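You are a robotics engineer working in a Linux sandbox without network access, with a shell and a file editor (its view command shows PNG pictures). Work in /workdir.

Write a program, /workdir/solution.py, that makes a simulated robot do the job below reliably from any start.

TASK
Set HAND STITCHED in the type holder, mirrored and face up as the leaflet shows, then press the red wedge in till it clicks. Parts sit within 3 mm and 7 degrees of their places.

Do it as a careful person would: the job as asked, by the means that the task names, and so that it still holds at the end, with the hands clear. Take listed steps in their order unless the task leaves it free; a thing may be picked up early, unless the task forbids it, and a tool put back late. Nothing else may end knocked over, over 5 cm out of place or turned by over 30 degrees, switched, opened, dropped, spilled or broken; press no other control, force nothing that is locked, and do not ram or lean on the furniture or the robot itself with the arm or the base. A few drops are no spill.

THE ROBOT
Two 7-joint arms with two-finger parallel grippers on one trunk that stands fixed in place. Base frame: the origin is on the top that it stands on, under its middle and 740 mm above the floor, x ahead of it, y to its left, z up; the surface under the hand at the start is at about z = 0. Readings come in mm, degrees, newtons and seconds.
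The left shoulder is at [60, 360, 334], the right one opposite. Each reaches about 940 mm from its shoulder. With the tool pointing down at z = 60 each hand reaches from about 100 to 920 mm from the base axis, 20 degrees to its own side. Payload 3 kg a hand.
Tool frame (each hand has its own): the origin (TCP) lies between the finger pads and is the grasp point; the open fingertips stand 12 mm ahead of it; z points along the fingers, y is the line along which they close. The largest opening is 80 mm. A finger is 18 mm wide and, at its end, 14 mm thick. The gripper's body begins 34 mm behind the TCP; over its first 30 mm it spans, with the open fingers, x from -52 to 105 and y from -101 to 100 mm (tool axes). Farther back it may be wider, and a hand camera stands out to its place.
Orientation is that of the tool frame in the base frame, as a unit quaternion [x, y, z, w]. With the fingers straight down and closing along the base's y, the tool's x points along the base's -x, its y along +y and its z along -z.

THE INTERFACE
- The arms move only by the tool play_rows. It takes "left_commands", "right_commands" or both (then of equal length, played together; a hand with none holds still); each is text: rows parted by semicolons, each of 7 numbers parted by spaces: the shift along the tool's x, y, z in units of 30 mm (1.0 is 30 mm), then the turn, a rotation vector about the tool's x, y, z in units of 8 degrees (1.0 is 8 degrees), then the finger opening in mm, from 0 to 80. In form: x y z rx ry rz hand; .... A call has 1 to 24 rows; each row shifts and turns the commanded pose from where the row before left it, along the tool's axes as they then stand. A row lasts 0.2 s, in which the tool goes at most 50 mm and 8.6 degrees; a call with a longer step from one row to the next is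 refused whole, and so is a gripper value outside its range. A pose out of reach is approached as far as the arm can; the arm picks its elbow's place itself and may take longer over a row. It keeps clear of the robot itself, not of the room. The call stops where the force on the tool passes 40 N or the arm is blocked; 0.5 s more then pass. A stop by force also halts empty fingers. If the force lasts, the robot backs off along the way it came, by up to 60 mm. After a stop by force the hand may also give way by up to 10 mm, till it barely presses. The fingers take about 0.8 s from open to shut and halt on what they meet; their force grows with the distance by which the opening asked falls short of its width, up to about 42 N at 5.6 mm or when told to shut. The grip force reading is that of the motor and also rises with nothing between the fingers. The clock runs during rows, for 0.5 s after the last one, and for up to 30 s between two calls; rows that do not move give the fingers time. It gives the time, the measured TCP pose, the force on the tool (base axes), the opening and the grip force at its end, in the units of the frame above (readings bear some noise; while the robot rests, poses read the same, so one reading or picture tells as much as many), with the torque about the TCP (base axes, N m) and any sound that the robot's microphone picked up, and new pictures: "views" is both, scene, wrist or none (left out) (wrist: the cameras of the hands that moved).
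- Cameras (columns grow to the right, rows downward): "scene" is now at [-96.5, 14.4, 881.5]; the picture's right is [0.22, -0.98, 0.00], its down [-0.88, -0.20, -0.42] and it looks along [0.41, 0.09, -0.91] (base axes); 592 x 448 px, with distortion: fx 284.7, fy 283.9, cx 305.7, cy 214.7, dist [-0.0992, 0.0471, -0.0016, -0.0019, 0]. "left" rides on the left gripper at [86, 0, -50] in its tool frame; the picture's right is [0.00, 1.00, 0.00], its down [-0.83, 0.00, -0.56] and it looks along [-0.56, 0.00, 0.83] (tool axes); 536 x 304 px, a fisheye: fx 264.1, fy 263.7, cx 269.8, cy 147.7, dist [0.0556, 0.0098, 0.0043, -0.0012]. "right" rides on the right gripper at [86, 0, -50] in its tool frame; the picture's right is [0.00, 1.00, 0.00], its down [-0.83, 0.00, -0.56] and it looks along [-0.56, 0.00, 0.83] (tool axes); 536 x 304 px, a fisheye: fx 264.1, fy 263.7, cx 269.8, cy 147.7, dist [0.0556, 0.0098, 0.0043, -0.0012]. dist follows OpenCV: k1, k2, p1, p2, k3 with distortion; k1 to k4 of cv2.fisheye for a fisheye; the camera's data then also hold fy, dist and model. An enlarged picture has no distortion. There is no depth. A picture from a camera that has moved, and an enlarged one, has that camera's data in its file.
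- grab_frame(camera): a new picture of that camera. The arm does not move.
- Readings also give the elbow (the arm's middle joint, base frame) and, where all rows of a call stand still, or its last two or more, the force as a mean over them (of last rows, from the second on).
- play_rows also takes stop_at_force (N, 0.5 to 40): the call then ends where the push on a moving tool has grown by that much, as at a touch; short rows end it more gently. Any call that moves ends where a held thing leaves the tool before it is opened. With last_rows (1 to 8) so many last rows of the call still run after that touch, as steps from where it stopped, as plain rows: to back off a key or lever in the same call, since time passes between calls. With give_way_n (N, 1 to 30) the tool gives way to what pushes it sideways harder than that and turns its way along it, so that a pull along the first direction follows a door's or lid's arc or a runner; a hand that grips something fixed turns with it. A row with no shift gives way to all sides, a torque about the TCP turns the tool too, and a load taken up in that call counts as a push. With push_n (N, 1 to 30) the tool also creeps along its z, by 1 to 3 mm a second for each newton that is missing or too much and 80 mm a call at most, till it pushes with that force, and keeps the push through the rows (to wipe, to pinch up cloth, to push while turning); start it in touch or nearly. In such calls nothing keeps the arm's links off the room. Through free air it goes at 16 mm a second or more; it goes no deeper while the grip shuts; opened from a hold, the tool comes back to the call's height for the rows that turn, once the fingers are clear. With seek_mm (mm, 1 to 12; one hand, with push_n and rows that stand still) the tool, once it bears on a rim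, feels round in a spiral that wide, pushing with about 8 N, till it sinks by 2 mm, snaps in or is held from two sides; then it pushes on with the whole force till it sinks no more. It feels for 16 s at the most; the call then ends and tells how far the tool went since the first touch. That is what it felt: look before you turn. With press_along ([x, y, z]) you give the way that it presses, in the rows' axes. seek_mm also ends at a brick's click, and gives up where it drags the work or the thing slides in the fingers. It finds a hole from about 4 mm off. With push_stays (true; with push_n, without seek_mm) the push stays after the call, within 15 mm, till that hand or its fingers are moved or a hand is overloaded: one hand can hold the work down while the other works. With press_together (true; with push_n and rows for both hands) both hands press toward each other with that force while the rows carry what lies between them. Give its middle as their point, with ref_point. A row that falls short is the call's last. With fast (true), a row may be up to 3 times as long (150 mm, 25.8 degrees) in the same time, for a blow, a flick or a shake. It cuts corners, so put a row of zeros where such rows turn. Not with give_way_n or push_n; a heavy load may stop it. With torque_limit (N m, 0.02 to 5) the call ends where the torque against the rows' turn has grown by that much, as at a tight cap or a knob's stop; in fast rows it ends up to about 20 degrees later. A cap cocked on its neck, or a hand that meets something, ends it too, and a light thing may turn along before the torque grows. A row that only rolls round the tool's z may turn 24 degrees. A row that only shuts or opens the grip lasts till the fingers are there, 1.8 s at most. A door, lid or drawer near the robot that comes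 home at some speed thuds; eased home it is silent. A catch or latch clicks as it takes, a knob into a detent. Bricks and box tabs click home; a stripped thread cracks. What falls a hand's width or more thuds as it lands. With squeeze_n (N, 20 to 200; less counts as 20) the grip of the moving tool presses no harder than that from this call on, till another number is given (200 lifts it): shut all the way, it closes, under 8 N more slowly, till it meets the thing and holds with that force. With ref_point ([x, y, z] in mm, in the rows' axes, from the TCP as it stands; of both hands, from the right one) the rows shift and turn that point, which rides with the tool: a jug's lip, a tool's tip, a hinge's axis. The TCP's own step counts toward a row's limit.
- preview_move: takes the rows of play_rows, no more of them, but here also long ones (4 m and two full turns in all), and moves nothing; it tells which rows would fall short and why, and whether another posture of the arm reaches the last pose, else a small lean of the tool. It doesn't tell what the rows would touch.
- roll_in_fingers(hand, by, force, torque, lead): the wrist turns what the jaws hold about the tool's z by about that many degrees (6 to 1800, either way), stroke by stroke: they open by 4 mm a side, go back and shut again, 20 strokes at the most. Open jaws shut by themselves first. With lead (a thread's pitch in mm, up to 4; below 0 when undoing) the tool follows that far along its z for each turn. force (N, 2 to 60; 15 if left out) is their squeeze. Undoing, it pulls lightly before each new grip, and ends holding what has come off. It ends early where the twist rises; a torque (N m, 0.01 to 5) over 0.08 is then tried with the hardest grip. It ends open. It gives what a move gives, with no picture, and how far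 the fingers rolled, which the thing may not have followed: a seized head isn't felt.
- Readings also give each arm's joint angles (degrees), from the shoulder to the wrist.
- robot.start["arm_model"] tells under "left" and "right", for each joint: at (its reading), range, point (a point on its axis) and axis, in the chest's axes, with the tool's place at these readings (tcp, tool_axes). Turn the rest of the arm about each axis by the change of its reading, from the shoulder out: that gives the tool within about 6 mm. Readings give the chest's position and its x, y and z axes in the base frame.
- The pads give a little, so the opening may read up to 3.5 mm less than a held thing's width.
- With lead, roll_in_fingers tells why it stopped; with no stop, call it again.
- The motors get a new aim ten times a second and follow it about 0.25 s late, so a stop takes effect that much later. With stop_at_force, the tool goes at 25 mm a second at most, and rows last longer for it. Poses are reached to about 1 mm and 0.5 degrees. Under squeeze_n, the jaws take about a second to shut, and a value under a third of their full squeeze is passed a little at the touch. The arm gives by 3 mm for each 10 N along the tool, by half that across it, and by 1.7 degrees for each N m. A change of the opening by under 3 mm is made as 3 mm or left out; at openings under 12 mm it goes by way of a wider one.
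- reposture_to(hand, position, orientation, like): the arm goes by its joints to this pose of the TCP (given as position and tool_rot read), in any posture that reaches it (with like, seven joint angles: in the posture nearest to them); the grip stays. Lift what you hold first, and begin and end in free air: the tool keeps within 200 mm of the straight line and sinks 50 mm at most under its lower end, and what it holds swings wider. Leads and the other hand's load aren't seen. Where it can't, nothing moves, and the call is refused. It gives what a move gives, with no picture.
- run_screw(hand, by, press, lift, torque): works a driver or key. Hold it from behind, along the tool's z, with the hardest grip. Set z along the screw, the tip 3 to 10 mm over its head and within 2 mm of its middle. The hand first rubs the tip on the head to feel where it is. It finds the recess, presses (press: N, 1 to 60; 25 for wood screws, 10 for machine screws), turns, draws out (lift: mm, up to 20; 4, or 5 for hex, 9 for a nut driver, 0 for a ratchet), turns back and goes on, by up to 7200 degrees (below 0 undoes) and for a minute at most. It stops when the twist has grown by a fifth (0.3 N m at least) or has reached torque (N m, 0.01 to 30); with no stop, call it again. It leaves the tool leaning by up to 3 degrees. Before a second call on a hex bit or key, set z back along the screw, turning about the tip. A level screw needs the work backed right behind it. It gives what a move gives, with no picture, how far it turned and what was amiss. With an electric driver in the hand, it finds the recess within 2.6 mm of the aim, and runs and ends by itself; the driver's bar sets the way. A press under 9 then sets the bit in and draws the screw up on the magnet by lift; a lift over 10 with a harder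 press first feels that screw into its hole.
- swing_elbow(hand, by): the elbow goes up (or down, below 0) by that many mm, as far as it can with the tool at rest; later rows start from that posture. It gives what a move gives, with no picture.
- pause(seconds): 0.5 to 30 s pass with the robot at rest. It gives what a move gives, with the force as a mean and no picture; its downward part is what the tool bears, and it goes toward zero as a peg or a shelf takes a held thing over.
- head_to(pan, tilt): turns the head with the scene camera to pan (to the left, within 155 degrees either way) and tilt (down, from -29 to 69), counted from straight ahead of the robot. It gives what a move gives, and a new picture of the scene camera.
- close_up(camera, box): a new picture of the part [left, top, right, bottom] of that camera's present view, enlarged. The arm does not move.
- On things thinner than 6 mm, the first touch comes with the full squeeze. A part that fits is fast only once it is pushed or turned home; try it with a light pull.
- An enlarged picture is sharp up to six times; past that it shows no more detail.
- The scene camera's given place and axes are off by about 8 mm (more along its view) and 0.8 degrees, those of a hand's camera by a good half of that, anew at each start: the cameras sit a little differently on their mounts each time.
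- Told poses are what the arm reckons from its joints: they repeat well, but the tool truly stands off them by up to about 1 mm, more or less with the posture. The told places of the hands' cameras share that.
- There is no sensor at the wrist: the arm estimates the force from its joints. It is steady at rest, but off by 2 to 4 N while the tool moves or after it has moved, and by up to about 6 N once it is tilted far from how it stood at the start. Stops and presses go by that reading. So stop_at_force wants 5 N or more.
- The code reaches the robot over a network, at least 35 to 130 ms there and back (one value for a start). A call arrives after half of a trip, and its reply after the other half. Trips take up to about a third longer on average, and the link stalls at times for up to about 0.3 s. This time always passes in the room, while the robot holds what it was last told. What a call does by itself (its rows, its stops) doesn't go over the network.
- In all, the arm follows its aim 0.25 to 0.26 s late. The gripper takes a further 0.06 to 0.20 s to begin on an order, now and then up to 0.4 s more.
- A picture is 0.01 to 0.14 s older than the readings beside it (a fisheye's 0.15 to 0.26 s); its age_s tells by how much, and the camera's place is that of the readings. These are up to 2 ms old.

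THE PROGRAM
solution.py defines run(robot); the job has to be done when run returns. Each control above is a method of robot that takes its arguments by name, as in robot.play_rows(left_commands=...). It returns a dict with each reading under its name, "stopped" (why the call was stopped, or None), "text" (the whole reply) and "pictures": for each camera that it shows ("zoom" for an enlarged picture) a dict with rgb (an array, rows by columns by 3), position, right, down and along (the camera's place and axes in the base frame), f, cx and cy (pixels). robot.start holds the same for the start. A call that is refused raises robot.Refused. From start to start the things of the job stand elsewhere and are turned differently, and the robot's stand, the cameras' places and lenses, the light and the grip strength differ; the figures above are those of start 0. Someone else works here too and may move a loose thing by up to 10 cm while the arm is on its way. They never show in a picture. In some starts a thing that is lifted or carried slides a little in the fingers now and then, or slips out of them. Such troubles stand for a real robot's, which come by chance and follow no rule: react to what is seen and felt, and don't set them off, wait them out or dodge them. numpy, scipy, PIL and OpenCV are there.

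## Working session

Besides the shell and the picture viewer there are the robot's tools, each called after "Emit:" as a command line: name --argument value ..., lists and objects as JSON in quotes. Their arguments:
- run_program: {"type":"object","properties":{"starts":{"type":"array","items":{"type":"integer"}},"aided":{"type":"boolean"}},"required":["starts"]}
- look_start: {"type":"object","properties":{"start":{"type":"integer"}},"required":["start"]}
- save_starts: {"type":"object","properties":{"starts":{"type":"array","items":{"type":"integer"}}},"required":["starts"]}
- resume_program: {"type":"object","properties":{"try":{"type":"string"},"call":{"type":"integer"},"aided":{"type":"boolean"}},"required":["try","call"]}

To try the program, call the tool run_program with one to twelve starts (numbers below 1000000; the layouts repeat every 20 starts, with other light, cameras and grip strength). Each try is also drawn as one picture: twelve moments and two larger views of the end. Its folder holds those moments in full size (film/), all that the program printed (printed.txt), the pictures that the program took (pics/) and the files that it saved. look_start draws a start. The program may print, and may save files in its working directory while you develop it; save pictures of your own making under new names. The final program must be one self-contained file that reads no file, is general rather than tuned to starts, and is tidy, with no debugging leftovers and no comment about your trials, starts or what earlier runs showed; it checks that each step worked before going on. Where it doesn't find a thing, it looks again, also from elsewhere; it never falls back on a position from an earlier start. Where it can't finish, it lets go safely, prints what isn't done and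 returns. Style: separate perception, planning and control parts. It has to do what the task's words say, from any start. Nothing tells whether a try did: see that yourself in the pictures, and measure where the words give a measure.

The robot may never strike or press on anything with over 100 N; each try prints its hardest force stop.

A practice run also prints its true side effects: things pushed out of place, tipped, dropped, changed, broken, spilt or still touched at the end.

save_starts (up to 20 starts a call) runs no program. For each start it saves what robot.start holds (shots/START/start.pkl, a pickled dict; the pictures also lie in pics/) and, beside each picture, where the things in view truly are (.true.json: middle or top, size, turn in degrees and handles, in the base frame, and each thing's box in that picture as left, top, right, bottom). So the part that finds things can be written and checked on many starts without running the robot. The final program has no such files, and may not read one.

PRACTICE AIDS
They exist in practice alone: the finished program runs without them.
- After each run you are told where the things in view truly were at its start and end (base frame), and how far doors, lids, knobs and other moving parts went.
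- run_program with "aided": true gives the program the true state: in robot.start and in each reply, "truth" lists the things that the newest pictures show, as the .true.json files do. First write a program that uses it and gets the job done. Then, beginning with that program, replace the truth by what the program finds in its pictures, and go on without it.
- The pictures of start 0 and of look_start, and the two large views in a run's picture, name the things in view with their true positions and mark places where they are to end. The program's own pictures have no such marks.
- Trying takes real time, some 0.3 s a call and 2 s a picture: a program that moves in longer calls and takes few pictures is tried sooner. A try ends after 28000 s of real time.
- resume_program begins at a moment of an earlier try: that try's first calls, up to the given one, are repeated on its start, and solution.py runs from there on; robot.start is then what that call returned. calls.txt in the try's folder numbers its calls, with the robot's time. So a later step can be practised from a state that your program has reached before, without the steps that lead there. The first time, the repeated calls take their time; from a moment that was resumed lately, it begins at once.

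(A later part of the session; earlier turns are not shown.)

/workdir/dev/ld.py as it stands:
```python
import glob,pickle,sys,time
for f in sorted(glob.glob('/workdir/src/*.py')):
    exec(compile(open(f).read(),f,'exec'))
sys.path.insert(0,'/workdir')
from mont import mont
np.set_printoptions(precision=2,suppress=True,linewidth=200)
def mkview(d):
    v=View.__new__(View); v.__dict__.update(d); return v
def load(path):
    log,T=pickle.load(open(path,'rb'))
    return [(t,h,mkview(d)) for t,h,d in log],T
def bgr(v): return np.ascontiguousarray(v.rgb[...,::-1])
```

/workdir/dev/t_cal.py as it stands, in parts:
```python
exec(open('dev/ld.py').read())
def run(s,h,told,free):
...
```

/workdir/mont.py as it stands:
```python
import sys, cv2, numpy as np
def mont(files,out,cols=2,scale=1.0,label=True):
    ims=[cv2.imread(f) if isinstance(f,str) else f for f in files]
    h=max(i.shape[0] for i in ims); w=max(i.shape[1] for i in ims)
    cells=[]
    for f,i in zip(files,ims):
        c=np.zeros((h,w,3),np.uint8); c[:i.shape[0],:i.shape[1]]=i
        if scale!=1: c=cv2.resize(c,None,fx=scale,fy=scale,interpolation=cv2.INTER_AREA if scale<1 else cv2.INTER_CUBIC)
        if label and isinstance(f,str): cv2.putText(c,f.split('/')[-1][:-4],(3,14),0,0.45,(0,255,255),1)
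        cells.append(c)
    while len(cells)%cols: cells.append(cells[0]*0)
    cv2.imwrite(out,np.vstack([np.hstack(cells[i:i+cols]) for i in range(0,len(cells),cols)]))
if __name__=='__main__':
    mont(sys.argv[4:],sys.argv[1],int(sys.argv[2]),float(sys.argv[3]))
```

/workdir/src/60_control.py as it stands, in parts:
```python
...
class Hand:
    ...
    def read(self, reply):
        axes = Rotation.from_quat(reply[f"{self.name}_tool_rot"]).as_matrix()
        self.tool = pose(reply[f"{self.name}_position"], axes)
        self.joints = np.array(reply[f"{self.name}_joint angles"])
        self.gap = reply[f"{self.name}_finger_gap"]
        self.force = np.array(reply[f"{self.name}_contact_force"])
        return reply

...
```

Emit:
run_program --starts '[20,21,22,23,24,25,26,27,28,29]' --aided true

```text
start 20: the program ran to its end; ended at 25 s after 26 calls; force stops 0; side effects: none; picture: runs/011_start20/film.png
truly, at the start (base frame, mm): type holder middle [320.0, -8.0, 13.0], turned -1.0 degrees; spacer block middle [295.0, -255.0, 15.0], turned -87.0 degrees; letter d type middle [230.0, 363.0, 17.0], turned -84.0 degrees; letter e type middle [345.0, -255.0, 17.0], turned -90.0 degrees; letter h type middle [245.0, -255.0, 17.0], turned 92.0 degrees; letter c type middle [326.0, -219.0, 17.0], turned -61.0 degrees; letter t type middle [295.0, -155.0, 17.0], turned -95.0 degrees; letter i type middle [345.0, -155.0, 17.0], turned -96.0 degrees; letter t type middle [233.0, 313.0, 17.0], turned -86.0 degrees; letter s type middle [245.0, -155.0, 17.0], turned -88.0 degrees; spacer block middle [279.0, 367.0, 15.0], turned -80.0 degrees; letter d type middle [337.0, 271.0, 17.0], turned -82.0 degrees; letter n type middle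 [237.0, 263.0, 17.0], turned 97.0 degrees; letter a type middle [287.0, 267.0, 17.0], turned -80.0 degrees; letter h type middle [329.0, 370.0, 17.0], turned -80.0 degrees; spacer block middle [333.0, 321.0, 15.0], turned 3.0 degrees
truly, at the end (base frame, mm): type holder middle [320.0, -8.0, 13.0], turned -1.0 degrees; spacer block middle [295.0, -255.0, 15.0], turned -87.0 degrees; letter d type middle [230.0, 363.0, 17.0], turned -84.0 degrees; letter e type middle [345.0, -255.0, 17.0], turned -90.0 degrees; letter h type middle [245.0, -255.0, 17.0], turned 92.0 degrees; letter c type middle [326.0, -219.0, 17.0], turned -61.0 degrees; letter t type middle [295.0, -155.0, 17.0], turned -95.0 degrees; letter i type middle [345.0, -155.0, 17.0], turned -96.0 degrees; letter t type middle [233.0, 313.0, 17.0], turned -86.0 degrees; letter s type middle [245.0, -155.0, 17.0], turned -88.0 degrees; spacer block middle [279.0, 367.0, 15.0], turned -80.0 degrees; letter d type middle [337.0, 271.0, 17.0], turned -82.0 degrees; letter n type middle [237.0, 263.0, 17.0], turned 97.0 degrees; letter a type middle [287.0, 267.0, 17.0], turned -80.0 degrees; letter h type middle [329.0, 370.0, 17.0], turned -80.0 degrees; spacer block middle [333.0, 321.0, 15.0], turned 3.0 degrees

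start 21: the program ran to its end; ended at 27 s after 26 calls; force stops 0; side effects: none; picture: runs/011_start21/film.png
truly, at the start (base frame, mm): type holder middle [309.0, 96.0, 13.0], turned 161.0 degrees; letter d type middle [233.0, 434.0, 17.0], turned -89.0 degrees; letter e type middle [344.0, -154.0, 17.0], turned -90.0 degrees; letter c type middle [334.0, -123.0, 17.0], turned 29.0 degrees; letter t type middle [294.0, -54.0, 17.0], turned -95.0 degrees; letter i type middle [333.0, -55.0, 17.0], turned 130.0 degrees; letter t type middle [233.0, 384.0, 17.0], turned -91.0 degrees; spacer block middle [283.0, 434.0, 15.0], turned -85.0 degrees; letter d type middle [333.0, 334.0, 17.0], turned -87.0 degrees; letter n type middle [233.0, 334.0, 17.0], turned 92.0 degrees; letter a type middle [283.0, 334.0, 17.0], turned -85.0 degrees; letter h type middle [333.0, 434.0, 17.0], turned -85.0 degrees; spacer block middle [333.0, 384.0, 15.0], turned -2.0 degrees; type leaflet middle [581.0, 247.0, 133.0], turned -91.0 degrees; second type case middle [294.0, -104.0, 5.0], turned -90.0 degrees; letter p type middle [283.0, 384.0, 17.0], turned -95.0 degrees
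truly, at the end (base frame, mm): type holder middle [309.0, 96.0, 13.0], turned 161.0 degrees; spacer block middle [294.0, -154.0, 15.0], turned -87.0 degrees; letter d type middle [233.0, 434.0, 17.0], turned -89.0 degrees; letter e type middle [344.0, -154.0, 17.0], turned -90.0 degrees; letter h type middle [244.0, -154.0, 17.0], turned 92.0 degrees; letter c type middle [334.0, -123.0, 17.0], turned 29.0 degrees; letter t type middle [294.0, -54.0, 17.0], turned -95.0 degrees; letter i type middle [333.0, -55.0, 17.0], turned 130.0 degrees; letter t type middle [233.0, 384.0, 17.0], turned -91.0 degrees; letter s type middle [244.0, -54.0, 17.0], turned -88.0 degrees; spacer block middle [283.0, 434.0, 15.0], turned -85.0 degrees; letter d type middle [333.0, 334.0, 17.0], turned -87.0 degrees; letter n type middle [233.0, 334.0, 17.0], turned 92.0 degrees; letter a type middle [283.0, 334.0, 17.0], turned -85.0 degrees; letter h type middle [333.0, 434.0, 17.0], turned -85.0 degrees; spacer block middle [333.0, 384.0, 15.0], turned -2.0 degrees

start 22: the program ran to its end; ended at 26 s after 26 calls; force stops 0; side effects: none; picture: runs/011_start22/film.png
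truly, at the start (base frame, mm): type holder middle [278.0, 81.0, 13.0], turned -174.0 degrees; spacer block middle [295.0, -268.0, 15.0], turned -86.0 degrees; letter d type middle [243.0, 345.0, 17.0], turned -97.0 degrees; letter e type middle [345.0, -267.0, 17.0], turned -89.0 degrees; letter h type middle [245.0, -269.0, 17.0], turned 93.0 degrees; letter c type middle [344.0, -217.0, 17.0], turned -84.0 degrees; letter t type middle [292.0, -168.0, 17.0], turned -94.0 degrees; letter i type middle [349.0, -186.0, 17.0], turned -122.0 degrees; letter t type middle [235.0, 296.0, 17.0], turned -99.0 degrees; letter s type middle [242.0, -169.0, 17.0], turned -86.0 degrees; spacer block middle [292.0, 337.0, 15.0], turned -93.0 degrees; letter d type middle [327.0, 231.0, 17.0], turned -95.0 degrees; letter n type middle [228.0, 246.0, 17.0], turned 84.0 degrees; letter a type middle [277.0, 239.0, 17.0], turned -93.0 degrees; letter h type middle [342.0, 330.0, 17.0], turned -93.0 degrees; spacer block middle [334.0, 280.0, 15.0], turned -10.0 degrees
truly, at the end (base frame, mm): type holder middle [278.0, 81.0, 13.0], turned -174.0 degrees; spacer block middle [295.0, -268.0, 15.0], turned -86.0 degrees; letter d type middle [243.0, 345.0, 17.0], turned -97.0 degrees; letter e type middle [345.0, -267.0, 17.0], turned -89.0 degrees; letter h type middle [245.0, -269.0, 17.0], turned 93.0 degrees; letter c type middle [344.0, -217.0, 17.0], turned -84.0 degrees; letter t type middle [292.0, -168.0, 17.0], turned -94.0 degrees; letter i type middle [349.0, -186.0, 17.0], turned -122.0 degrees; letter t type middle [235.0, 296.0, 17.0], turned -99.0 degrees; letter s type middle [242.0, -169.0, 17.0], turned -86.0 degrees; spacer block middle [292.0, 337.0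, 15.0], turned -93.0 degrees; letter d type middle [327.0, 231.0, 17.0], turned -95.0 degrees; letter n type middle [228.0, 246.0, 17.0], turned 84.0 degrees; letter a type middle [277.0, 239.0, 17.0], turned -93.0 degrees; letter h type middle [342.0, 330.0, 17.0], turned -93.0 degrees; spacer block middle [334.0, 280.0, 15.0], turned -10.0 degrees

start 23: the program ran to its end; ended at 25 s after 26 calls; force stops 0; side effects: none; picture: runs/011_start23/film.png
truly, at the start (base frame, mm): type holder middle [316.0, 93.0, 13.0], turned 6.0 degrees; spacer block middle [297.0, -269.0, 15.0], turned -80.0 degrees; letter d type middle [255.0, 378.0, 17.0], turned -88.0 degrees; letter e type middle [366.0, -273.0, 17.0], turned 168.0 degrees; letter h type middle [247.0, -276.0, 17.0], turned 100.0 degrees; letter c type middle [321.0, -219.0, 17.0], turned 163.0 degrees; letter t type middle [283.0, -170.0, 17.0], turned -87.0 degrees; letter i type middle [254.0, -194.0, 17.0], turned -6.0 degrees; letter t type middle [255.0, 328.0, 17.0], turned -90.0 degrees; letter s type middle [363.0, -240.0, 17.0], turned -23.0 degrees; spacer block middle [305.0, 377.0, 15.0], turned -84.0 degrees; letter d type middle [354.0, 277.0, 17.0], turned -86.0 degrees; letter n type middle [254.0, 278.0, 17.0], turned 93.0 degrees; letter a type middle [304.0, 277.0, 17.0], turned -84.0 degrees; letter h type middle [355.0, 377.0, 17.0], turned -84.0 degrees; spacer block middle [355.0, 327.0, 15.0], turned -1.0 degrees
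truly, at the end (base frame, mm): type holder middle [316.0, 93.0, 13.0], turned 6.0 degrees; spacer block middle [297.0, -269.0, 15.0], turned -80.0 degrees; letter d type middle [255.0, 378.0, 17.0], turned -88.0 degrees; letter e type middle [366.0, -273.0, 17.0], turned 168.0 degrees; letter h type middle [247.0, -276.0, 17.0], turned 100.0 degrees; letter c type middle [321.0, -219.0, 17.0], turned 163.0 degrees; letter t type middle [283.0, -170.0, 17.0], turned -87.0 degrees; letter i type middle [254.0, -194.0, 17.0], turned -6.0 degrees; letter t type middle [255.0, 328.0, 17.0], turned -90.0 degrees; letter s type middle [363.0, -240.0, 17.0], turned -23.0 degrees; spacer block middle [305.0, 377.0, 15.0], turned -84.0 degrees; letter d type middle [354.0, 277.0, 17.0], turned -86.0 degrees; letter n type middle [254.0, 278.0, 17.0], turned 93.0 degrees; letter a type middle [304.0, 277.0, 17.0], turned -84.0 degrees; letter h type middle [355.0, 377.0, 17.0], turned -84.0 degrees; spacer block middle [355.0, 327.0, 15.0], turned -1.0 degrees

start 24: the program ran to its end; ended at 24 s after 26 calls; force stops 0; side effects: none; picture: runs/011_start24/film.png
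truly, at the start (base frame, mm): type holder middle [301.0, 115.0, 13.0], turned 147.0 degrees; spacer block middle [296.0, -226.0, 15.0], turned -63.0 degrees; letter e type middle [339.0, -212.0, 17.0], turned -93.0 degrees; letter h type middle [264.0, -198.0, 17.0], turned 79.0 degrees; letter c type middle [354.0, -176.0, 17.0], turned 173.0 degrees; letter t type middle [294.0, -110.0, 17.0], turned -98.0 degrees; letter i type middle [366.0, -135.0, 17.0], turned -108.0 degrees; spacer block middle [296.0, 406.0, 15.0], turned -81.0 degrees; letter d type middle [352.0, 309.0, 17.0], turned -83.0 degrees; letter a type middle [302.0, 306.0, 17.0], turned -81.0 degrees; letter h type middle [346.0, 409.0, 17.0], turned -81.0 degrees; spacer block middle [349.0, 359.0, 15.0], turned 2.0 degrees; type leaflet middle [597.0, 80.0, 133.0], turned -88.0 degrees; letter l type middle [291.0, -160.0, 17.0], turned -89.0 degrees; second type case middle [291.0, -160.0, 5.0], turned -93.0 degrees; letter p type middle [299.0, 356.0, 17.0], turned -91.0 degrees
truly, at the end (base frame, mm): type holder middle [301.0, 115.0, 13.0], turned 147.0 degrees; spacer block middle [296.0, -226.0, 15.0], turned -63.0 degrees; letter d type middle [246.0, 403.0, 17.0], turned -85.0 degrees; letter e type middle [339.0, -212.0, 17.0], turned -93.0 degrees; letter h type middle [264.0, -198.0, 17.0], turned 79.0 degrees; letter c type middle [354.0, -176.0, 17.0], turned 173.0 degrees; letter t type middle [294.0, -110.0, 17.0], turned -98.0 degrees; letter i type middle [366.0, -135.0, 17.0], turned -108.0 degrees; letter t type middle [249.0, 353.0, 17.0], turned -87.0 degrees; letter s type middle [244.0, -108.0, 17.0], turned -91.0 degrees; spacer block middle [296.0, 406.0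, 15.0], turned -81.0 degrees; letter d type middle [352.0, 309.0, 17.0], turned -83.0 degrees; letter n type middle [252.0, 303.0, 17.0], turned 96.0 degrees; letter a type middle [302.0, 306.0, 17.0], turned -81.0 degrees; letter h type middle [346.0, 409.0, 17.0], turned -81.0 degrees; spacer block middle [349.0, 359.0, 15.0], turned 2.0 degrees

start 25: the program ran to its end; ended at 25 s after 26 calls; force stops 0; side effects: none; picture: runs/011_start25/film.png
truly, at the start (base frame, mm): type holder middle [261.0, 127.0, 13.0], turned -60.0 degrees; spacer block middle [295.0, -205.0, 15.0], turned -87.0 degrees; letter d type middle [260.0, 409.0, 17.0], turned -89.0 degrees; letter e type middle [369.0, -227.0, 17.0], turned -20.0 degrees; letter h type middle [245.0, -205.0, 17.0], turned 92.0 degrees; letter c type middle [342.0, -171.0, 17.0], turned -59.0 degrees; letter t type middle [293.0, -121.0, 17.0], turned 39.0 degrees; letter i type middle [345.0, -105.0, 17.0], turned -96.0 degrees; letter t type middle [259.0, 359.0, 17.0], turned -91.0 degrees; letter s type middle [245.0, -105.0, 17.0], turned -88.0 degrees; spacer block middle [310.0, 408.0, 15.0], turned -85.0 degrees; letter d type middle [358.0, 308.0, 17.0], turned -87.0 degrees; letter n type middle [258.0, 309.0, 17.0], turned 92.0 degrees; letter a type middle [308.0, 308.0, 17.0], turned -85.0 degrees; letter h type middle [360.0, 408.0, 17.0], turned -85.0 degrees; spacer block middle [359.0, 358.0, 15.0], turned -2.0 degrees
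truly, at the end (base frame, mm): type holder middle [261.0, 127.0, 13.0], turned -60.0 degrees; spacer block middle [295.0, -205.0, 15.0], turned -87.0 degrees; letter d type middle [260.0, 409.0, 17.0], turned -89.0 degrees; letter e type middle [369.0, -227.0, 17.0], turned -20.0 degrees; letter h type middle [245.0, -205.0, 17.0], turned 92.0 degrees; letter c type middle [342.0, -171.0, 17.0], turned -59.0 degrees; letter t type middle [293.0, -121.0, 17.0], turned 39.0 degrees; letter i type middle [345.0, -105.0, 17.0], turned -96.0 degrees; letter t type middle [259.0, 359.0, 17.0], turned -91.0 degrees; letter s type middle [245.0, -105.0, 17.0], turned -88.0 degrees; spacer block middle [310.0, 408.0, 15.0], turned -85.0 degrees; letter d type middle [358.0, 308.0, 17.0], turned -87.0 degrees; letter n type middle [258.0, 309.0, 17.0], turned 92.0 degrees; letter a type middle [308.0, 308.0, 17.0], turned -85.0 degrees; letter h type middle [360.0, 408.0, 17.0], turned -85.0 degrees; spacer block middle [359.0, 358.0, 15.0], turned -2.0 degrees

start 26: the program ran to its end; ended at 26 s after 26 calls; force stops 0; side effects: none; picture: runs/011_start26/film.png
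truly, at the start (base frame, mm): type holder middle [255.0, 30.0, 13.0], turned -134.0 degrees; letter d type middle [241.0, 362.0, 17.0], turned -83.0 degrees; letter e type middle [357.0, -274.0, 17.0], turned -6.0 degrees; letter c type middle [328.0, -190.0, 17.0], turned -40.0 degrees; letter t type middle [295.0, -155.0, 17.0], turned -95.0 degrees; letter i type middle [357.0, -193.0, 17.0], turned 3.0 degrees; letter t type middle [246.0, 313.0, 17.0], turned -85.0 degrees; letter s type middle [245.0, -155.0, 17.0], turned -88.0 degrees; spacer block middle [291.0, 367.0, 15.0], turned -79.0 degrees; letter d type middle [350.0, 273.0, 17.0], turned -81.0 degrees; letter n type middle [251.0, 263.0, 17.0], turned 98.0 degrees; letter a type middle [301.0, 268.0, 17.0], turned -79.0 degrees; letter h type middle [341.0, 372.0, 17.0], turned -79.0 degrees; spacer block middle [346.0, 322.0, 15.0], turned 4.0 degrees; type leaflet middle [582.0, 99.0, 133.0], turned -96.0 degrees; letter p type middle [296.0, 318.0, 17.0], turned -89.0 degrees
truly, at the end (base frame, mm): type holder middle [255.0, 30.0, 13.0], turned -134.0 degrees; spacer block middle [295.0, -255.0, 15.0], turned -87.0 degrees; letter d type middle [241.0, 362.0, 17.0], turned -83.0 degrees; letter e type middle [357.0, -274.0, 17.0], turned -6.0 degrees; letter h type middle [245.0, -255.0, 17.0], turned 92.0 degrees; letter c type middle [328.0, -190.0, 17.0], turned -40.0 degrees; letter t type middle [295.0, -155.0, 17.0], turned -95.0 degrees; letter i type middle [357.0, -193.0, 17.0], turned 3.0 degrees; letter t type middle [246.0, 313.0, 17.0], turned -85.0 degrees; letter s type middle [245.0, -155.0, 17.0], turned -88.0 degrees; spacer block middle [291.0, 367.0, 15.0], turned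 -79.0 degrees; letter d type middle [350.0, 273.0, 17.0], turned -81.0 degrees; letter n type middle [251.0, 263.0, 17.0], turned 98.0 degrees; letter a type middle [301.0, 268.0, 17.0], turned -79.0 degrees; letter h type middle [341.0, 372.0, 17.0], turned -79.0 degrees; spacer block middle [346.0, 322.0, 15.0], turned 4.0 degrees

start 27: the program ran to its end; ended at 26 s after 26 calls; force stops 0; side effects: none; picture: runs/011_start27/film.png
truly, at the start (base frame, mm): type holder middle [314.0, 131.0, 13.0], turned 166.0 degrees; spacer block middle [292.0, -256.0, 15.0], turned -94.0 degrees; letter d type middle [265.0, 368.0, 17.0], turned -93.0 degrees; letter e type middle [342.0, -262.0, 17.0], turned -97.0 degrees; letter h type middle [261.0, -232.0, 17.0], turned -23.0 degrees; letter c type middle [348.0, -212.0, 17.0], turned -92.0 degrees; letter t type middle [304.0, -157.0, 17.0], turned -102.0 degrees; letter i type middle [341.0, -173.0, 17.0], turned 53.0 degrees; letter t type middle [261.0, 318.0, 17.0], turned -95.0 degrees; letter s type middle [254.0, -151.0, 17.0], turned -94.0 degrees; spacer block middle [315.0, 364.0, 15.0], turned -89.0 degrees; letter d type middle [356.0, 260.0, 17.0], turned -91.0 degrees; letter n type middle [257.0, 268.0, 17.0], turned 88.0 degrees; letter a type middle [306.0, 264.0, 17.0], turned -89.0 degrees; letter h type middle [365.0, 360.0, 17.0], turned -89.0 degrees; spacer block middle [360.0, 310.0, 15.0], turned -6.0 degrees
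truly, at the end (base frame, mm): type holder middle [314.0, 131.0, 13.0], turned 166.0 degrees; spacer block middle [292.0, -256.0, 15.0], turned -94.0 degrees; letter d type middle [265.0, 368.0, 17.0], turned -93.0 degrees; letter e type middle [342.0, -262.0, 17.0], turned -97.0 degrees; letter h type middle [261.0, -232.0, 17.0], turned -23.0 degrees; letter c type middle [348.0, -212.0, 17.0], turned -92.0 degrees; letter t type middle [304.0, -157.0, 17.0], turned -102.0 degrees; letter i type middle [341.0, -173.0, 17.0], turned 53.0 degrees; letter t type middle [261.0, 318.0, 17.0], turned -95.0 degrees; letter s type middle [254.0, -151.0, 17.0], turned -94.0 degrees; spacer block middle [315.0, 364.0, 15.0], turned -89.0 degrees; letter d type middle [356.0, 260.0, 17.0], turned -91.0 degrees; letter n type middle [257.0, 268.0, 17.0], turned 88.0 degrees; letter a type middle [306.0, 264.0, 17.0], turned -89.0 degrees; letter h type middle [365.0, 360.0, 17.0], turned -89.0 degrees; spacer block middle [360.0, 310.0, 15.0], turned -6.0 degrees

start 28: the program ran to its end; ended at 26 s after 26 calls; force stops 0; side effects: none; picture: runs/011_start28/film.png
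truly, at the start (base frame, mm): type holder middle [297.0, -25.0, 13.0], turned 15.0 degrees; spacer block middle [295.0, -255.0, 15.0], turned -87.0 degrees; letter d type middle [240.0, 346.0, 17.0], turned -88.0 degrees; letter e type middle [345.0, -255.0, 17.0], turned -90.0 degrees; letter h type middle [245.0, -255.0, 17.0], turned 92.0 degrees; letter c type middle [366.0, -223.0, 17.0], turned -111.0 degrees; letter t type middle [295.0, -155.0, 17.0], turned -95.0 degrees; letter i type middle [345.0, -155.0, 17.0], turned -96.0 degrees; letter t type middle [240.0, 296.0, 17.0], turned -90.0 degrees; letter s type middle [245.0, -155.0, 17.0], turned -88.0 degrees; spacer block middle [290.0, 346.0, 15.0], turned -84.0 degrees; letter d type middle [340.0, 246.0, 17.0], turned -86.0 degrees; letter n type middle [240.0, 246.0, 17.0], turned 93.0 degrees; letter a type middle [290.0, 246.0, 17.0], turned -84.0 degrees; letter h type middle [340.0, 346.0, 17.0], turned -84.0 degrees; spacer block middle [340.0, 296.0, 15.0], turned -1.0 degrees
truly, at the end (base frame, mm): type holder middle [297.0, -25.0, 13.0], turned 15.0 degrees; spacer block middle [295.0, -255.0, 15.0], turned -87.0 degrees; letter d type middle [240.0, 346.0, 17.0], turned -88.0 degrees; letter e type middle [345.0, -255.0, 17.0], turned -90.0 degrees; letter h type middle [245.0, -255.0, 17.0], turned 92.0 degrees; letter c type middle [366.0, -223.0, 17.0], turned -111.0 degrees; letter t type middle [295.0, -155.0, 17.0], turned -95.0 degrees; letter i type middle [345.0, -155.0, 17.0], turned -96.0 degrees; letter t type middle [240.0, 296.0, 17.0], turned -90.0 degrees; letter s type middle [245.0, -155.0, 17.0], turned -88.0 degrees; spacer block middle [290.0, 346.0, 15.0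], turned -84.0 degrees; letter d type middle [340.0, 246.0, 17.0], turned -86.0 degrees; letter n type middle [240.0, 246.0, 17.0], turned 93.0 degrees; letter a type middle [290.0, 246.0, 17.0], turned -84.0 degrees; letter h type middle [340.0, 346.0, 17.0], turned -84.0 degrees; spacer block middle [340.0, 296.0, 15.0], turned -1.0 degrees

start 29: the program ran to its end; ended at 25 s after 26 calls; force stops 0; side effects: none; picture: runs/011_start29/film.png
truly, at the start (base frame, mm): type holder middle [339.0, 65.0, 13.0], turned -153.0 degrees; letter d type middle [237.0, 332.0, 17.0], turned -85.0 degrees; letter e type middle [345.0, -255.0, 17.0], turned -90.0 degrees; letter c type middle [329.0, -206.0, 17.0], turned -139.0 degrees; letter t type middle [295.0, -155.0, 17.0], turned -95.0 degrees; letter i type middle [345.0, -155.0, 17.0], turned -96.0 degrees; spacer block middle [287.0, 335.0, 15.0], turned -81.0 degrees; letter d type middle [342.0, 237.0, 17.0], turned -83.0 degrees; letter a type middle [292.0, 235.0, 17.0], turned -81.0 degrees; letter h type middle [337.0, 337.0, 17.0], turned -81.0 degrees; spacer block middle [339.0, 287.0, 15.0], turned 2.0 degrees; type leaflet middle [599.0, 1.0, 133.0], turned -91.0 degrees; letter p type middle [289.0, 285.0, 17.0], turned -91.0 degrees; first type case middle [289.0, 285.0, 5.0], turned -87.0 degrees
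truly, at the end (base frame, mm): type holder middle [339.0, 65.0, 13.0], turned -153.0 degrees; spacer block middle [295.0, -255.0, 15.0], turned -87.0 degrees; letter d type middle [237.0, 332.0, 17.0], turned -85.0 degrees; letter e type middle [345.0, -255.0, 17.0], turned -90.0 degrees; letter h type middle [245.0, -255.0, 17.0], turned 92.0 degrees; letter c type middle [329.0, -206.0, 17.0], turned -139.0 degrees; letter t type middle [295.0, -155.0, 17.0], turned -95.0 degrees; letter i type middle [345.0, -155.0, 17.0], turned -96.0 degrees; letter t type middle [239.0, 282.0, 17.0], turned -88.0 degrees; letter s type middle [245.0, -155.0, 17.0], turned -88.0 degrees; spacer block middle [287.0, 335.0, 15.0], turned -81.0 degrees; letter d type middle [342.0, 237.0, 17.0], turned -83.0 degrees; letter n type middle [242.0, 232.0, 17.0], turned 96.0 degrees; letter a type middle [292.0, 235.0, 17.0], turned -81.0 degrees; letter h type middle [337.0, 337.0, 17.0], turned -81.0 degrees; spacer block middle [339.0, 287.0, 15.0], turned 2.0 degrees
```

Emit:
run_program --starts '[30,31,32,33,34,35,36,37,38,39]' --aided true

```text
start 30: the program ran to its end; ended at 26 s after 26 calls; force stops 0; side effects: none; picture: runs/012_start30/film.png
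truly, at the start (base frame, mm): type holder middle [310.0, 42.0, 13.0], turned -177.0 degrees; spacer block middle [286.0, -239.0, 15.0], turned -167.0 degrees; letter d type middle [244.0, 360.0, 17.0], turned -89.0 degrees; letter e type middle [310.0, -277.0, 17.0], turned -115.0 degrees; letter h type middle [245.0, -255.0, 17.0], turned 92.0 degrees; letter c type middle [331.0, -194.0, 17.0], turned -159.0 degrees; letter t type middle [295.0, -155.0, 17.0], turned -95.0 degrees; letter i type middle [345.0, -155.0, 17.0], turned -96.0 degrees; letter t type middle [244.0, 310.0, 17.0], turned -91.0 degrees; letter s type middle [245.0, -155.0, 17.0], turned -88.0 degrees; spacer block middle [294.0, 360.0, 15.0], turned -85.0 degrees; letter d type middle [343.0, 259.0, 17.0], turned -87.0 degrees; letter n type middle [243.0, 260.0, 17.0], turned 92.0 degrees; letter a type middle [293.0, 260.0, 17.0], turned -85.0 degrees; letter h type middle [344.0, 359.0, 17.0], turned -85.0 degrees; spacer block middle [344.0, 309.0, 15.0], turned -2.0 degrees
truly, at the end (base frame, mm): type holder middle [310.0, 42.0, 13.0], turned -177.0 degrees; spacer block middle [286.0, -239.0, 15.0], turned -167.0 degrees; letter d type middle [244.0, 360.0, 17.0], turned -89.0 degrees; letter e type middle [310.0, -277.0, 17.0], turned -115.0 degrees; letter h type middle [245.0, -255.0, 17.0], turned 92.0 degrees; letter c type middle [331.0, -194.0, 17.0], turned -159.0 degrees; letter t type middle [295.0, -155.0, 17.0], turned -95.0 degrees; letter i type middle [345.0, -155.0, 17.0], turned -96.0 degrees; letter t type middle [244.0, 310.0, 17.0], turned -91.0 degrees; letter s type middle [245.0, -155.0, 17.0], turned -88.0 degrees; spacer block middle [294.0, 360.0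, 15.0], turned -85.0 degrees; letter d type middle [343.0, 259.0, 17.0], turned -87.0 degrees; letter n type middle [243.0, 260.0, 17.0], turned 92.0 degrees; letter a type middle [293.0, 260.0, 17.0], turned -85.0 degrees; letter h type middle [344.0, 359.0, 17.0], turned -85.0 degrees; spacer block middle [344.0, 309.0, 15.0], turned -2.0 degrees

start 31: the program ran to its end; ended at 25 s after 26 calls; force stops 0; side effects: none; picture: runs/012_start31/film.png
truly, at the start (base frame, mm): type holder middle [295.0, 97.0, 13.0], turned 153.0 degrees; spacer block middle [282.0, -250.0, 15.0], turned -42.0 degrees; letter d type middle [254.0, 370.0, 17.0], turned -93.0 degrees; letter e type middle [345.0, -255.0, 17.0], turned -90.0 degrees; letter h type middle [245.0, -255.0, 17.0], turned 92.0 degrees; letter c type middle [331.0, -188.0, 17.0], turned -119.0 degrees; letter t type middle [329.0, -222.0, 17.0], turned 169.0 degrees; letter i type middle [345.0, -155.0, 17.0], turned -96.0 degrees; letter t type middle [250.0, 320.0, 17.0], turned -95.0 degrees; letter s type middle [260.0, -150.0, 17.0], turned 8.0 degrees; spacer block middle [304.0, 366.0, 15.0], turned -89.0 degrees; letter d type middle [346.0, 262.0, 17.0], turned -91.0 degrees; letter n type middle [246.0, 270.0, 17.0], turned 88.0 degrees; letter a type middle [296.0, 266.0, 17.0], turned -89.0 degrees; letter h type middle [354.0, 362.0, 17.0], turned -89.0 degrees; spacer block middle [350.0, 312.0, 15.0], turned -6.0 degrees
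truly, at the end (base frame, mm): type holder middle [295.0, 97.0, 13.0], turned 153.0 degrees; spacer block middle [282.0, -250.0, 15.0], turned -42.0 degrees; letter d type middle [254.0, 370.0, 17.0], turned -93.0 degrees; letter e type middle [345.0, -255.0, 17.0], turned -90.0 degrees; letter h type middle [245.0, -255.0, 17.0], turned 92.0 degrees; letter c type middle [331.0, -188.0, 17.0], turned -119.0 degrees; letter t type middle [329.0, -222.0, 17.0], turned 169.0 degrees; letter i type middle [345.0, -155.0, 17.0], turned -96.0 degrees; letter t type middle [250.0, 320.0, 17.0], turned -95.0 degrees; letter s type middle [260.0, -150.0, 17.0], turned 8.0 degrees; spacer block middle [304.0, 366.0, 15.0], turned -89.0 degrees; letter d type middle [346.0, 262.0, 17.0], turned -91.0 degrees; letter n type middle [246.0, 270.0, 17.0], turned 88.0 degrees; letter a type middle [296.0, 266.0, 17.0], turned -89.0 degrees; letter h type middle [354.0, 362.0, 17.0], turned -89.0 degrees; spacer block middle [350.0, 312.0, 15.0], turned -6.0 degrees

start 32: the program ran to its end; ended at 27 s after 26 calls; force stops 0; side effects: none; picture: runs/012_start32/film.png
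truly, at the start (base frame, mm): type holder middle [321.0, -13.0, 13.0], turned -15.0 degrees; spacer block middle [325.0, -175.0, 15.0], turned -13.0 degrees; letter d type middle [247.0, 350.0, 17.0], turned -86.0 degrees; letter e type middle [331.0, -265.0, 17.0], turned 43.0 degrees; letter c type middle [363.0, -217.0, 17.0], turned 96.0 degrees; letter i type middle [358.0, -168.0, 17.0], turned 87.0 degrees; letter d type middle [351.0, 255.0, 17.0], turned -84.0 degrees; letter n type middle [251.0, 250.0, 17.0], turned 95.0 degrees; letter h type middle [347.0, 355.0, 17.0], turned -82.0 degrees; spacer block middle [349.0, 305.0, 15.0], turned 1.0 degrees; type leaflet middle [610.0, 81.0, 133.0], turned -90.0 degrees
truly, at the end (base frame, mm): type holder middle [321.0, -13.0, 13.0], turned -15.0 degrees; spacer block middle [325.0, -175.0, 15.0], turned -13.0 degrees; letter d type middle [247.0, 350.0, 17.0], turned -86.0 degrees; letter e type middle [331.0, -265.0, 17.0], turned 43.0 degrees; letter h type middle [299.0, -278.0, 17.0], turned -6.0 degrees; letter c type middle [363.0, -217.0, 17.0], turned 96.0 degrees; letter t type middle [278.0, -159.0, 17.0], turned 114.0 degrees; letter i type middle [358.0, -168.0, 17.0], turned 87.0 degrees; letter t type middle [249.0, 300.0, 17.0], turned -88.0 degrees; letter s type middle [263.0, -258.0, 17.0], turned -89.0 degrees; spacer block middle [297.0, 352.0, 15.0], turned -82.0 degrees; letter d type middle [351.0, 255.0, 17.0], turned -84.0 degrees; letter n type middle [251.0, 250.0, 17.0], turned 95.0 degrees; letter a type middle [301.0, 252.0, 17.0], turned -81.0 degrees; letter h type middle [347.0, 355.0, 17.0], turned -82.0 degrees; spacer block middle [349.0, 305.0, 15.0], turned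 1.0 degrees

start 33: the program ran to its end; ended at 27 s after 26 calls; force stops 0; side effects: none; picture: runs/012_start33/film.png
truly, at the start (base frame, mm): type holder middle [312.0, 76.0, 13.0], turned 53.0 degrees; spacer block middle [308.0, -272.0, 15.0], turned 151.0 degrees; letter d type middle [238.0, 361.0, 17.0], turned -87.0 degrees; letter e type middle [345.0, -255.0, 17.0], turned -90.0 degrees; letter h type middle [245.0, -255.0, 17.0], turned 92.0 degrees; letter c type middle [345.0, -205.0, 17.0], turned -86.0 degrees; letter t type middle [295.0, -155.0, 17.0], turned -95.0 degrees; letter i type middle [345.0, -155.0, 17.0], turned -96.0 degrees; letter t type middle [239.0, 311.0, 17.0], turned -89.0 degrees; letter s type middle [253.0, -173.0, 17.0], turned -62.0 degrees; spacer block middle [288.0, 362.0, 15.0], turned -83.0 degrees; letter d type middle [341.0, 263.0, 17.0], turned -85.0 degrees; letter n type middle [241.0, 261.0, 17.0], turned 94.0 degrees; letter a type middle [291.0, 262.0, 17.0], turned -83.0 degrees; letter h type middle [338.0, 363.0, 17.0], turned -83.0 degrees; spacer block middle [339.0, 313.0, 15.0], turned 0.0 degrees
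truly, at the end (base frame, mm): type holder middle [312.0, 76.0, 13.0], turned 53.0 degrees; spacer block middle [308.0, -272.0, 15.0], turned 151.0 degrees; letter d type middle [238.0, 361.0, 17.0], turned -87.0 degrees; letter e type middle [345.0, -255.0, 17.0], turned -90.0 degrees; letter h type middle [245.0, -255.0, 17.0], turned 92.0 degrees; letter c type middle [345.0, -205.0, 17.0], turned -86.0 degrees; letter t type middle [295.0, -155.0, 17.0], turned -95.0 degrees; letter i type middle [345.0, -155.0, 17.0], turned -96.0 degrees; letter t type middle [239.0, 311.0, 17.0], turned -89.0 degrees; letter s type middle [253.0, -173.0, 17.0], turned -62.0 degrees; spacer block middle [288.0, 362.0, 15.0], turned -83.0 degrees; letter d type middle [341.0, 263.0, 17.0], turned -85.0 degrees; letter n type middle [241.0, 261.0, 17.0], turned 94.0 degrees; letter a type middle [291.0, 262.0, 17.0], turned -83.0 degrees; letter h type middle [338.0, 363.0, 17.0], turned -83.0 degrees; spacer block middle [339.0, 313.0, 15.0], turned 0.0 degrees

start 34: the program ran to its end; ended at 25 s after 26 calls; force stops 0; side effects: none; picture: runs/012_start34/film.png
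truly, at the start (base frame, mm): type holder middle [300.0, 44.0, 13.0], turned -44.0 degrees; spacer block middle [295.0, -255.0, 15.0], turned -87.0 degrees; letter d type middle [272.0, 367.0, 17.0], turned -97.0 degrees; letter e type middle [345.0, -255.0, 17.0], turned -90.0 degrees; letter h type middle [263.0, -251.0, 17.0], turned 5.0 degrees; letter c type middle [348.0, -225.0, 17.0], turned 32.0 degrees; letter t type middle [295.0, -155.0, 17.0], turned -95.0 degrees; letter i type middle [345.0, -155.0, 17.0], turned -96.0 degrees; letter t type middle [265.0, 318.0, 17.0], turned -99.0 degrees; letter s type middle [245.0, -155.0, 17.0], turned -88.0 degrees; spacer block middle [322.0, 360.0, 15.0], turned -93.0 degrees; letter d type middle [357.0, 253.0, 17.0], turned -95.0 degrees; letter n type middle [258.0, 268.0, 17.0], turned 84.0 degrees; letter a type middle [307.0, 261.0, 17.0], turned -93.0 degrees; letter h type middle [371.0, 352.0, 17.0], turned -93.0 degrees; spacer block middle [364.0, 303.0, 15.0], turned -10.0 degrees
truly, at the end (base frame, mm): type holder middle [300.0, 44.0, 13.0], turned -44.0 degrees; spacer block middle [295.0, -255.0, 15.0], turned -87.0 degrees; letter d type middle [272.0, 367.0, 17.0], turned -97.0 degrees; letter e type middle [345.0, -255.0, 17.0], turned -90.0 degrees; letter h type middle [263.0, -251.0, 17.0], turned 5.0 degrees; letter c type middle [348.0, -225.0, 17.0], turned 32.0 degrees; letter t type middle [295.0, -155.0, 17.0], turned -95.0 degrees; letter i type middle [345.0, -155.0, 17.0], turned -96.0 degrees; letter t type middle [265.0, 318.0, 17.0], turned -99.0 degrees; letter s type middle [245.0, -155.0, 17.0], turned -88.0 degrees; spacer block middle [322.0, 360.0, 15.0],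 turned -93.0 degrees; letter d type middle [357.0, 253.0, 17.0], turned -95.0 degrees; letter n type middle [258.0, 268.0, 17.0], turned 84.0 degrees; letter a type middle [307.0, 261.0, 17.0], turned -93.0 degrees; letter h type middle [371.0, 352.0, 17.0], turned -93.0 degrees; spacer block middle [364.0, 303.0, 15.0], turned -10.0 degrees

start 35: the program ran to its end; ended at 27 s after 26 calls; force stops 0; side effects: none; picture: runs/012_start35/film.png
truly, at the start (base frame, mm): type holder middle [336.0, 145.0, 13.0], turned 30.0 degrees; spacer block middle [296.0, -213.0, 15.0], turned -87.0 degrees; letter d type middle [257.0, 411.0, 17.0], turned -88.0 degrees; letter e type middle [346.0, -212.0, 17.0], turned -90.0 degrees; letter h type middle [246.0, -213.0, 17.0], turned 92.0 degrees; letter c type middle [346.0, -162.0, 17.0], turned -85.0 degrees; letter t type middle [295.0, -113.0, 17.0], turned -95.0 degrees; letter i type middle [358.0, -116.0, 17.0], turned 7.0 degrees; letter t type middle [257.0, 361.0, 17.0], turned -90.0 degrees; letter s type middle [245.0, -113.0, 17.0], turned -87.0 degrees; spacer block middle [307.0, 411.0, 15.0], turned -84.0 degrees; letter d type middle [357.0, 311.0, 17.0], turned -86.0 degrees; letter n type middle [257.0, 311.0, 17.0], turned 93.0 degrees; letter a type middle [307.0, 311.0, 17.0], turned -84.0 degrees; letter h type middle [357.0, 411.0, 17.0], turned -84.0 degrees; spacer block middle [357.0, 361.0, 15.0], turned -1.0 degrees
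truly, at the end (base frame, mm): type holder middle [336.0, 145.0, 13.0], turned 30.0 degrees; spacer block middle [296.0, -213.0, 15.0], turned -87.0 degrees; letter d type middle [257.0, 411.0, 17.0], turned -88.0 degrees; letter e type middle [346.0, -212.0, 17.0], turned -90.0 degrees; letter h type middle [246.0, -213.0, 17.0], turned 92.0 degrees; letter c type middle [346.0, -162.0, 17.0], turned -85.0 degrees; letter t type middle [295.0, -113.0, 17.0], turned -95.0 degrees; letter i type middle [358.0, -116.0, 17.0], turned 7.0 degrees; letter t type middle [257.0, 361.0, 17.0], turned -90.0 degrees; letter s type middle [245.0, -113.0, 17.0], turned -87.0 degrees; spacer block middle [307.0, 411.0, 15.0], turned -84.0 degrees; letter d type middle [357.0, 311.0, 17.0], turned -86.0 degrees; letter n type middle [257.0, 311.0, 17.0], turned 93.0 degrees; letter a type middle [307.0, 311.0, 17.0], turned -84.0 degrees; letter h type middle [357.0, 411.0, 17.0], turned -84.0 degrees; spacer block middle [357.0, 361.0, 15.0], turned -1.0 degrees

start 36: the program ran to its end; ended at 26 s after 26 calls; force stops 0; side effects: none; picture: runs/012_start36/film.png
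truly, at the start (base frame, mm): type holder middle [247.0, 179.0, 13.0], turned -40.0 degrees; spacer block middle [287.0, -168.0, 15.0], turned -93.0 degrees; letter d type middle [261.0, 470.0, 17.0], turned -95.0 degrees; letter e type middle [350.0, -170.0, 17.0], turned 42.0 degrees; letter h type middle [253.0, -164.0, 17.0], turned -57.0 degrees; letter c type middle [342.0, -123.0, 17.0], turned -91.0 degrees; letter t type middle [284.0, -70.0, 17.0], turned -115.0 degrees; letter i type middle [338.0, -82.0, 17.0], turned 146.0 degrees; letter t type middle [255.0, 420.0, 17.0], turned -97.0 degrees; letter s type middle [248.0, -63.0, 17.0], turned -94.0 degrees; spacer block middle [310.0, 464.0, 15.0], turned -91.0 degrees; letter d type middle [348.0, 359.0, 17.0], turned -93.0 degrees; letter n type middle [249.0, 371.0, 17.0], turned 86.0 degrees; letter a type middle [298.0, 365.0, 17.0], turned -91.0 degrees; letter h type middle [360.0, 458.0, 17.0], turned -91.0 degrees; spacer block middle [354.0, 408.0, 15.0], turned -8.0 degrees
truly, at the end (base frame, mm): type holder middle [247.0, 179.0, 13.0], turned -40.0 degrees; spacer block middle [287.0, -168.0, 15.0], turned -93.0 degrees; letter d type middle [261.0, 470.0, 17.0], turned -95.0 degrees; letter e type middle [350.0, -170.0, 17.0], turned 42.0 degrees; letter h type middle [253.0, -164.0, 17.0], turned -57.0 degrees; letter c type middle [342.0, -123.0, 17.0], turned -91.0 degrees; letter t type middle [284.0, -70.0, 17.0], turned -115.0 degrees; letter i type middle [338.0, -82.0, 17.0], turned 146.0 degrees; letter t type middle [255.0, 420.0, 17.0], turned -97.0 degrees; letter s type middle [248.0, -63.0, 17.0], turned -94.0 degrees; spacer block middle [310.0, 464.0, 15.0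], turned -91.0 degrees; letter d type middle [348.0, 359.0, 17.0], turned -93.0 degrees; letter n type middle [249.0, 371.0, 17.0], turned 86.0 degrees; letter a type middle [298.0, 365.0, 17.0], turned -91.0 degrees; letter h type middle [360.0, 458.0, 17.0], turned -91.0 degrees; spacer block middle [354.0, 408.0, 15.0], turned -8.0 degrees

start 37: the program ran to its end; ended at 26 s after 26 calls; force stops 0; side effects: none; picture: runs/012_start37/film.png
truly, at the start (base frame, mm): type holder middle [290.0, 108.0, 13.0], turned -32.0 degrees; spacer block middle [281.0, -242.0, 15.0], turned 14.0 degrees; letter d type middle [228.0, 359.0, 17.0], turned -85.0 degrees; letter e type middle [325.0, -269.0, 17.0], turned 18.0 degrees; letter h type middle [342.0, -236.0, 17.0], turned 136.0 degrees; letter c type middle [364.0, -204.0, 17.0], turned 36.0 degrees; letter t type middle [315.0, -173.0, 17.0], turned 70.0 degrees; letter i type middle [349.0, -164.0, 17.0], turned -104.0 degrees; letter t type middle [231.0, 309.0, 17.0], turned -87.0 degrees; letter s type middle [249.0, -274.0, 17.0], turned -25.0 degrees; spacer block middle [277.0, 362.0, 15.0], turned -81.0 degrees; letter d type middle [333.0, 265.0, 17.0], turned -83.0 degrees; letter n type middle [234.0, 259.0, 17.0], turned 96.0 degrees; letter a type middle [284.0, 262.0, 17.0], turned -81.0 degrees; letter h type middle [327.0, 365.0, 17.0], turned -81.0 degrees; spacer block middle [330.0, 315.0, 15.0], turned 2.0 degrees
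truly, at the end (base frame, mm): type holder middle [290.0, 108.0, 13.0], turned -32.0 degrees; spacer block middle [281.0, -242.0, 15.0], turned 14.0 degrees; letter d type middle [228.0, 359.0, 17.0], turned -85.0 degrees; letter e type middle [325.0, -269.0, 17.0], turned 18.0 degrees; letter h type middle [342.0, -236.0, 17.0], turned 136.0 degrees; letter c type middle [364.0, -204.0, 17.0], turned 36.0 degrees; letter t type middle [315.0, -173.0, 17.0], turned 70.0 degrees; letter i type middle [349.0, -164.0, 17.0], turned -104.0 degrees; letter t type middle [231.0, 309.0, 17.0], turned -87.0 degrees; letter s type middle [249.0, -274.0, 17.0], turned -25.0 degrees; spacer block middle [277.0, 362.0, 15.0], turned -81.0 degrees; letter d type middle [333.0, 265.0, 17.0], turned -83.0 degrees; letter n type middle [234.0, 259.0, 17.0], turned 96.0 degrees; letter a type middle [284.0, 262.0, 17.0], turned -81.0 degrees; letter h type middle [327.0, 365.0, 17.0], turned -81.0 degrees; spacer block middle [330.0, 315.0, 15.0], turned 2.0 degrees

start 38: the program ran to its end; ended at 27 s after 26 calls; force stops 0; side effects: none; picture: runs/012_start38/film.png
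truly, at the start (base frame, mm): type holder middle [348.0, -80.0, 13.0], turned -133.0 degrees; spacer block middle [322.0, -376.0, 15.0], turned 169.0 degrees; letter d type middle [250.0, 239.0, 17.0], turned -100.0 degrees; letter e type middle [248.0, -341.0, 17.0], turned 11.0 degrees; letter h type middle [249.0, -375.0, 17.0], turned -95.0 degrees; letter c type middle [345.0, -305.0, 17.0], turned -86.0 degrees; letter t type middle [295.0, -255.0, 17.0], turned -95.0 degrees; letter i type middle [345.0, -255.0, 17.0], turned -96.0 degrees; letter t type middle [239.0, 190.0, 17.0], turned -103.0 degrees; letter s type middle [245.0, -255.0, 17.0], turned -88.0 degrees; spacer block middle [298.0, 229.0, 15.0], turned -96.0 degrees; letter d type middle [326.0, 121.0, 17.0], turned -98.0 degrees; letter n type middle [229.0, 142.0, 17.0], turned 81.0 degrees; letter a type middle [277.0, 131.0, 17.0], turned -96.0 degrees; letter h type middle [347.0, 218.0, 17.0], turned -96.0 degrees; spacer block middle [337.0, 169.0, 15.0], turned -13.0 degrees
truly, at the end (base frame, mm): type holder middle [348.0, -80.0, 13.0], turned -133.0 degrees; spacer block middle [322.0, -376.0, 15.0], turned 169.0 degrees; letter d type middle [250.0, 239.0, 17.0], turned -100.0 degrees; letter e type middle [248.0, -341.0, 17.0], turned 11.0 degrees; letter h type middle [249.0, -375.0, 17.0], turned -95.0 degrees; letter c type middle [345.0, -305.0, 17.0], turned -86.0 degrees; letter t type middle [295.0, -255.0, 17.0], turned -95.0 degrees; letter i type middle [345.0, -255.0, 17.0], turned -96.0 degrees; letter t type middle [239.0, 190.0, 17.0], turned -103.0 degrees; letter s type middle [245.0, -255.0, 17.0], turned -88.0 degrees; spacer block middle [298.0, 229.0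, 15.0], turned -96.0 degrees; letter d type middle [326.0, 121.0, 17.0], turned -98.0 degrees; letter n type middle [229.0, 142.0, 17.0], turned 81.0 degrees; letter a type middle [277.0, 131.0, 17.0], turned -96.0 degrees; letter h type middle [347.0, 218.0, 17.0], turned -96.0 degrees; spacer block middle [337.0, 169.0, 15.0], turned -13.0 degrees

start 39: the program ran to its end; ended at 25 s after 26 calls; force stops 0; side effects: none; picture: runs/012_start39/film.png
truly, at the start (base frame, mm): type holder middle [263.0, -63.0, 13.0], turned -166.0 degrees; spacer block middle [293.0, -378.0, 15.0], turned 3.0 degrees; letter d type middle [236.0, 256.0, 17.0], turned -81.0 degrees; letter e type middle [328.0, -340.0, 17.0], turned 1.0 degrees; letter h type middle [245.0, -355.0, 17.0], turned 92.0 degrees; letter c type middle [367.0, -302.0, 17.0], turned -131.0 degrees; letter t type middle [292.0, -273.0, 17.0], turned -153.0 degrees; letter i type middle [329.0, -272.0, 17.0], turned -1.0 degrees; letter t type middle [242.0, 206.0, 17.0], turned -83.0 degrees; letter s type middle [245.0, -255.0, 17.0], turned -88.0 degrees; spacer block middle [286.0, 262.0, 15.0], turned -77.0 degrees; letter d type middle [348.0, 169.0, 17.0], turned -79.0 degrees; letter n type middle [249.0, 156.0, 17.0], turned 100.0 degrees; letter a type middle [298.0, 163.0, 17.0], turned -77.0 degrees; letter h type middle [335.0, 268.0, 17.0], turned -77.0 degrees; spacer block middle [342.0, 219.0, 15.0], turned 6.0 degrees
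truly, at the end (base frame, mm): type holder middle [263.0, -63.0, 13.0], turned -166.0 degrees; spacer block middle [293.0, -378.0, 15.0], turned 3.0 degrees; letter d type middle [236.0, 256.0, 17.0], turned -81.0 degrees; letter e type middle [328.0, -340.0, 17.0], turned 1.0 degrees; letter h type middle [245.0, -355.0, 17.0], turned 92.0 degrees; letter c type middle [367.0, -302.0, 17.0], turned -131.0 degrees; letter t type middle [292.0, -273.0, 17.0], turned -153.0 degrees; letter i type middle [329.0, -272.0, 17.0], turned -1.0 degrees; letter t type middle [242.0, 206.0, 17.0], turned -83.0 degrees; letter s type middle [245.0, -255.0, 17.0], turned -88.0 degrees; spacer block middle [286.0, 262.0, 15.0], turned -77.0 degrees; letter d type middle [348.0, 169.0, 17.0], turned -79.0 degrees; letter n type middle [249.0, 156.0, 17.0], turned 100.0 degrees; letter a type middle [298.0, 163.0, 17.0], turned -77.0 degrees; letter h type middle [335.0, 268.0, 17.0], turned -77.0 degrees; spacer block middle [342.0, 219.0, 15.0], turned 6.0 degrees
```

```bash
cd /workdir
cat runs/01[12]*/out.txt | sort | uniq -c; cat > /tmp/a.py <<'E'
exec(open('dev/ld.py').read())
ims=[]
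for s in range(20,40):
    L,T=load(glob.glob(f'runs/01[12]_start{s}/log.pkl')[0])
    for t,h,v in L:
        if t=='tray' and h=='right':
            i=bgr(v); cv2.putText(i,str(s),(5,30),0,1,(255,255,255),2); ims.append(i)
mont(ims,'m0.png',5,0.62)
E
python3 /tmp/a.py
```

```text
      3 23.4
      2 23.5
      1 23.6
      2 23.7
      5 23.8
      2 23.9
      6 24.0
      7 24.1
      2 24.2
      4 24.3
      2 24.4
      2 24.5
      2 24.6
     40 missingTraceback (most recent call last):
  File "/tmp/a.py", line 8, in <module>
    mont(ims,'m0.png',5,0.62)
    ~~~~^^^^^^^^^^^^^^^^^^^^^
  File "/workdir/mont.py", line 4, in mont
    h=max(i.shape[0] for i in ims); w=max(i.shape[1] for i in ims)
ValueError: max() iterable argument is empty
```

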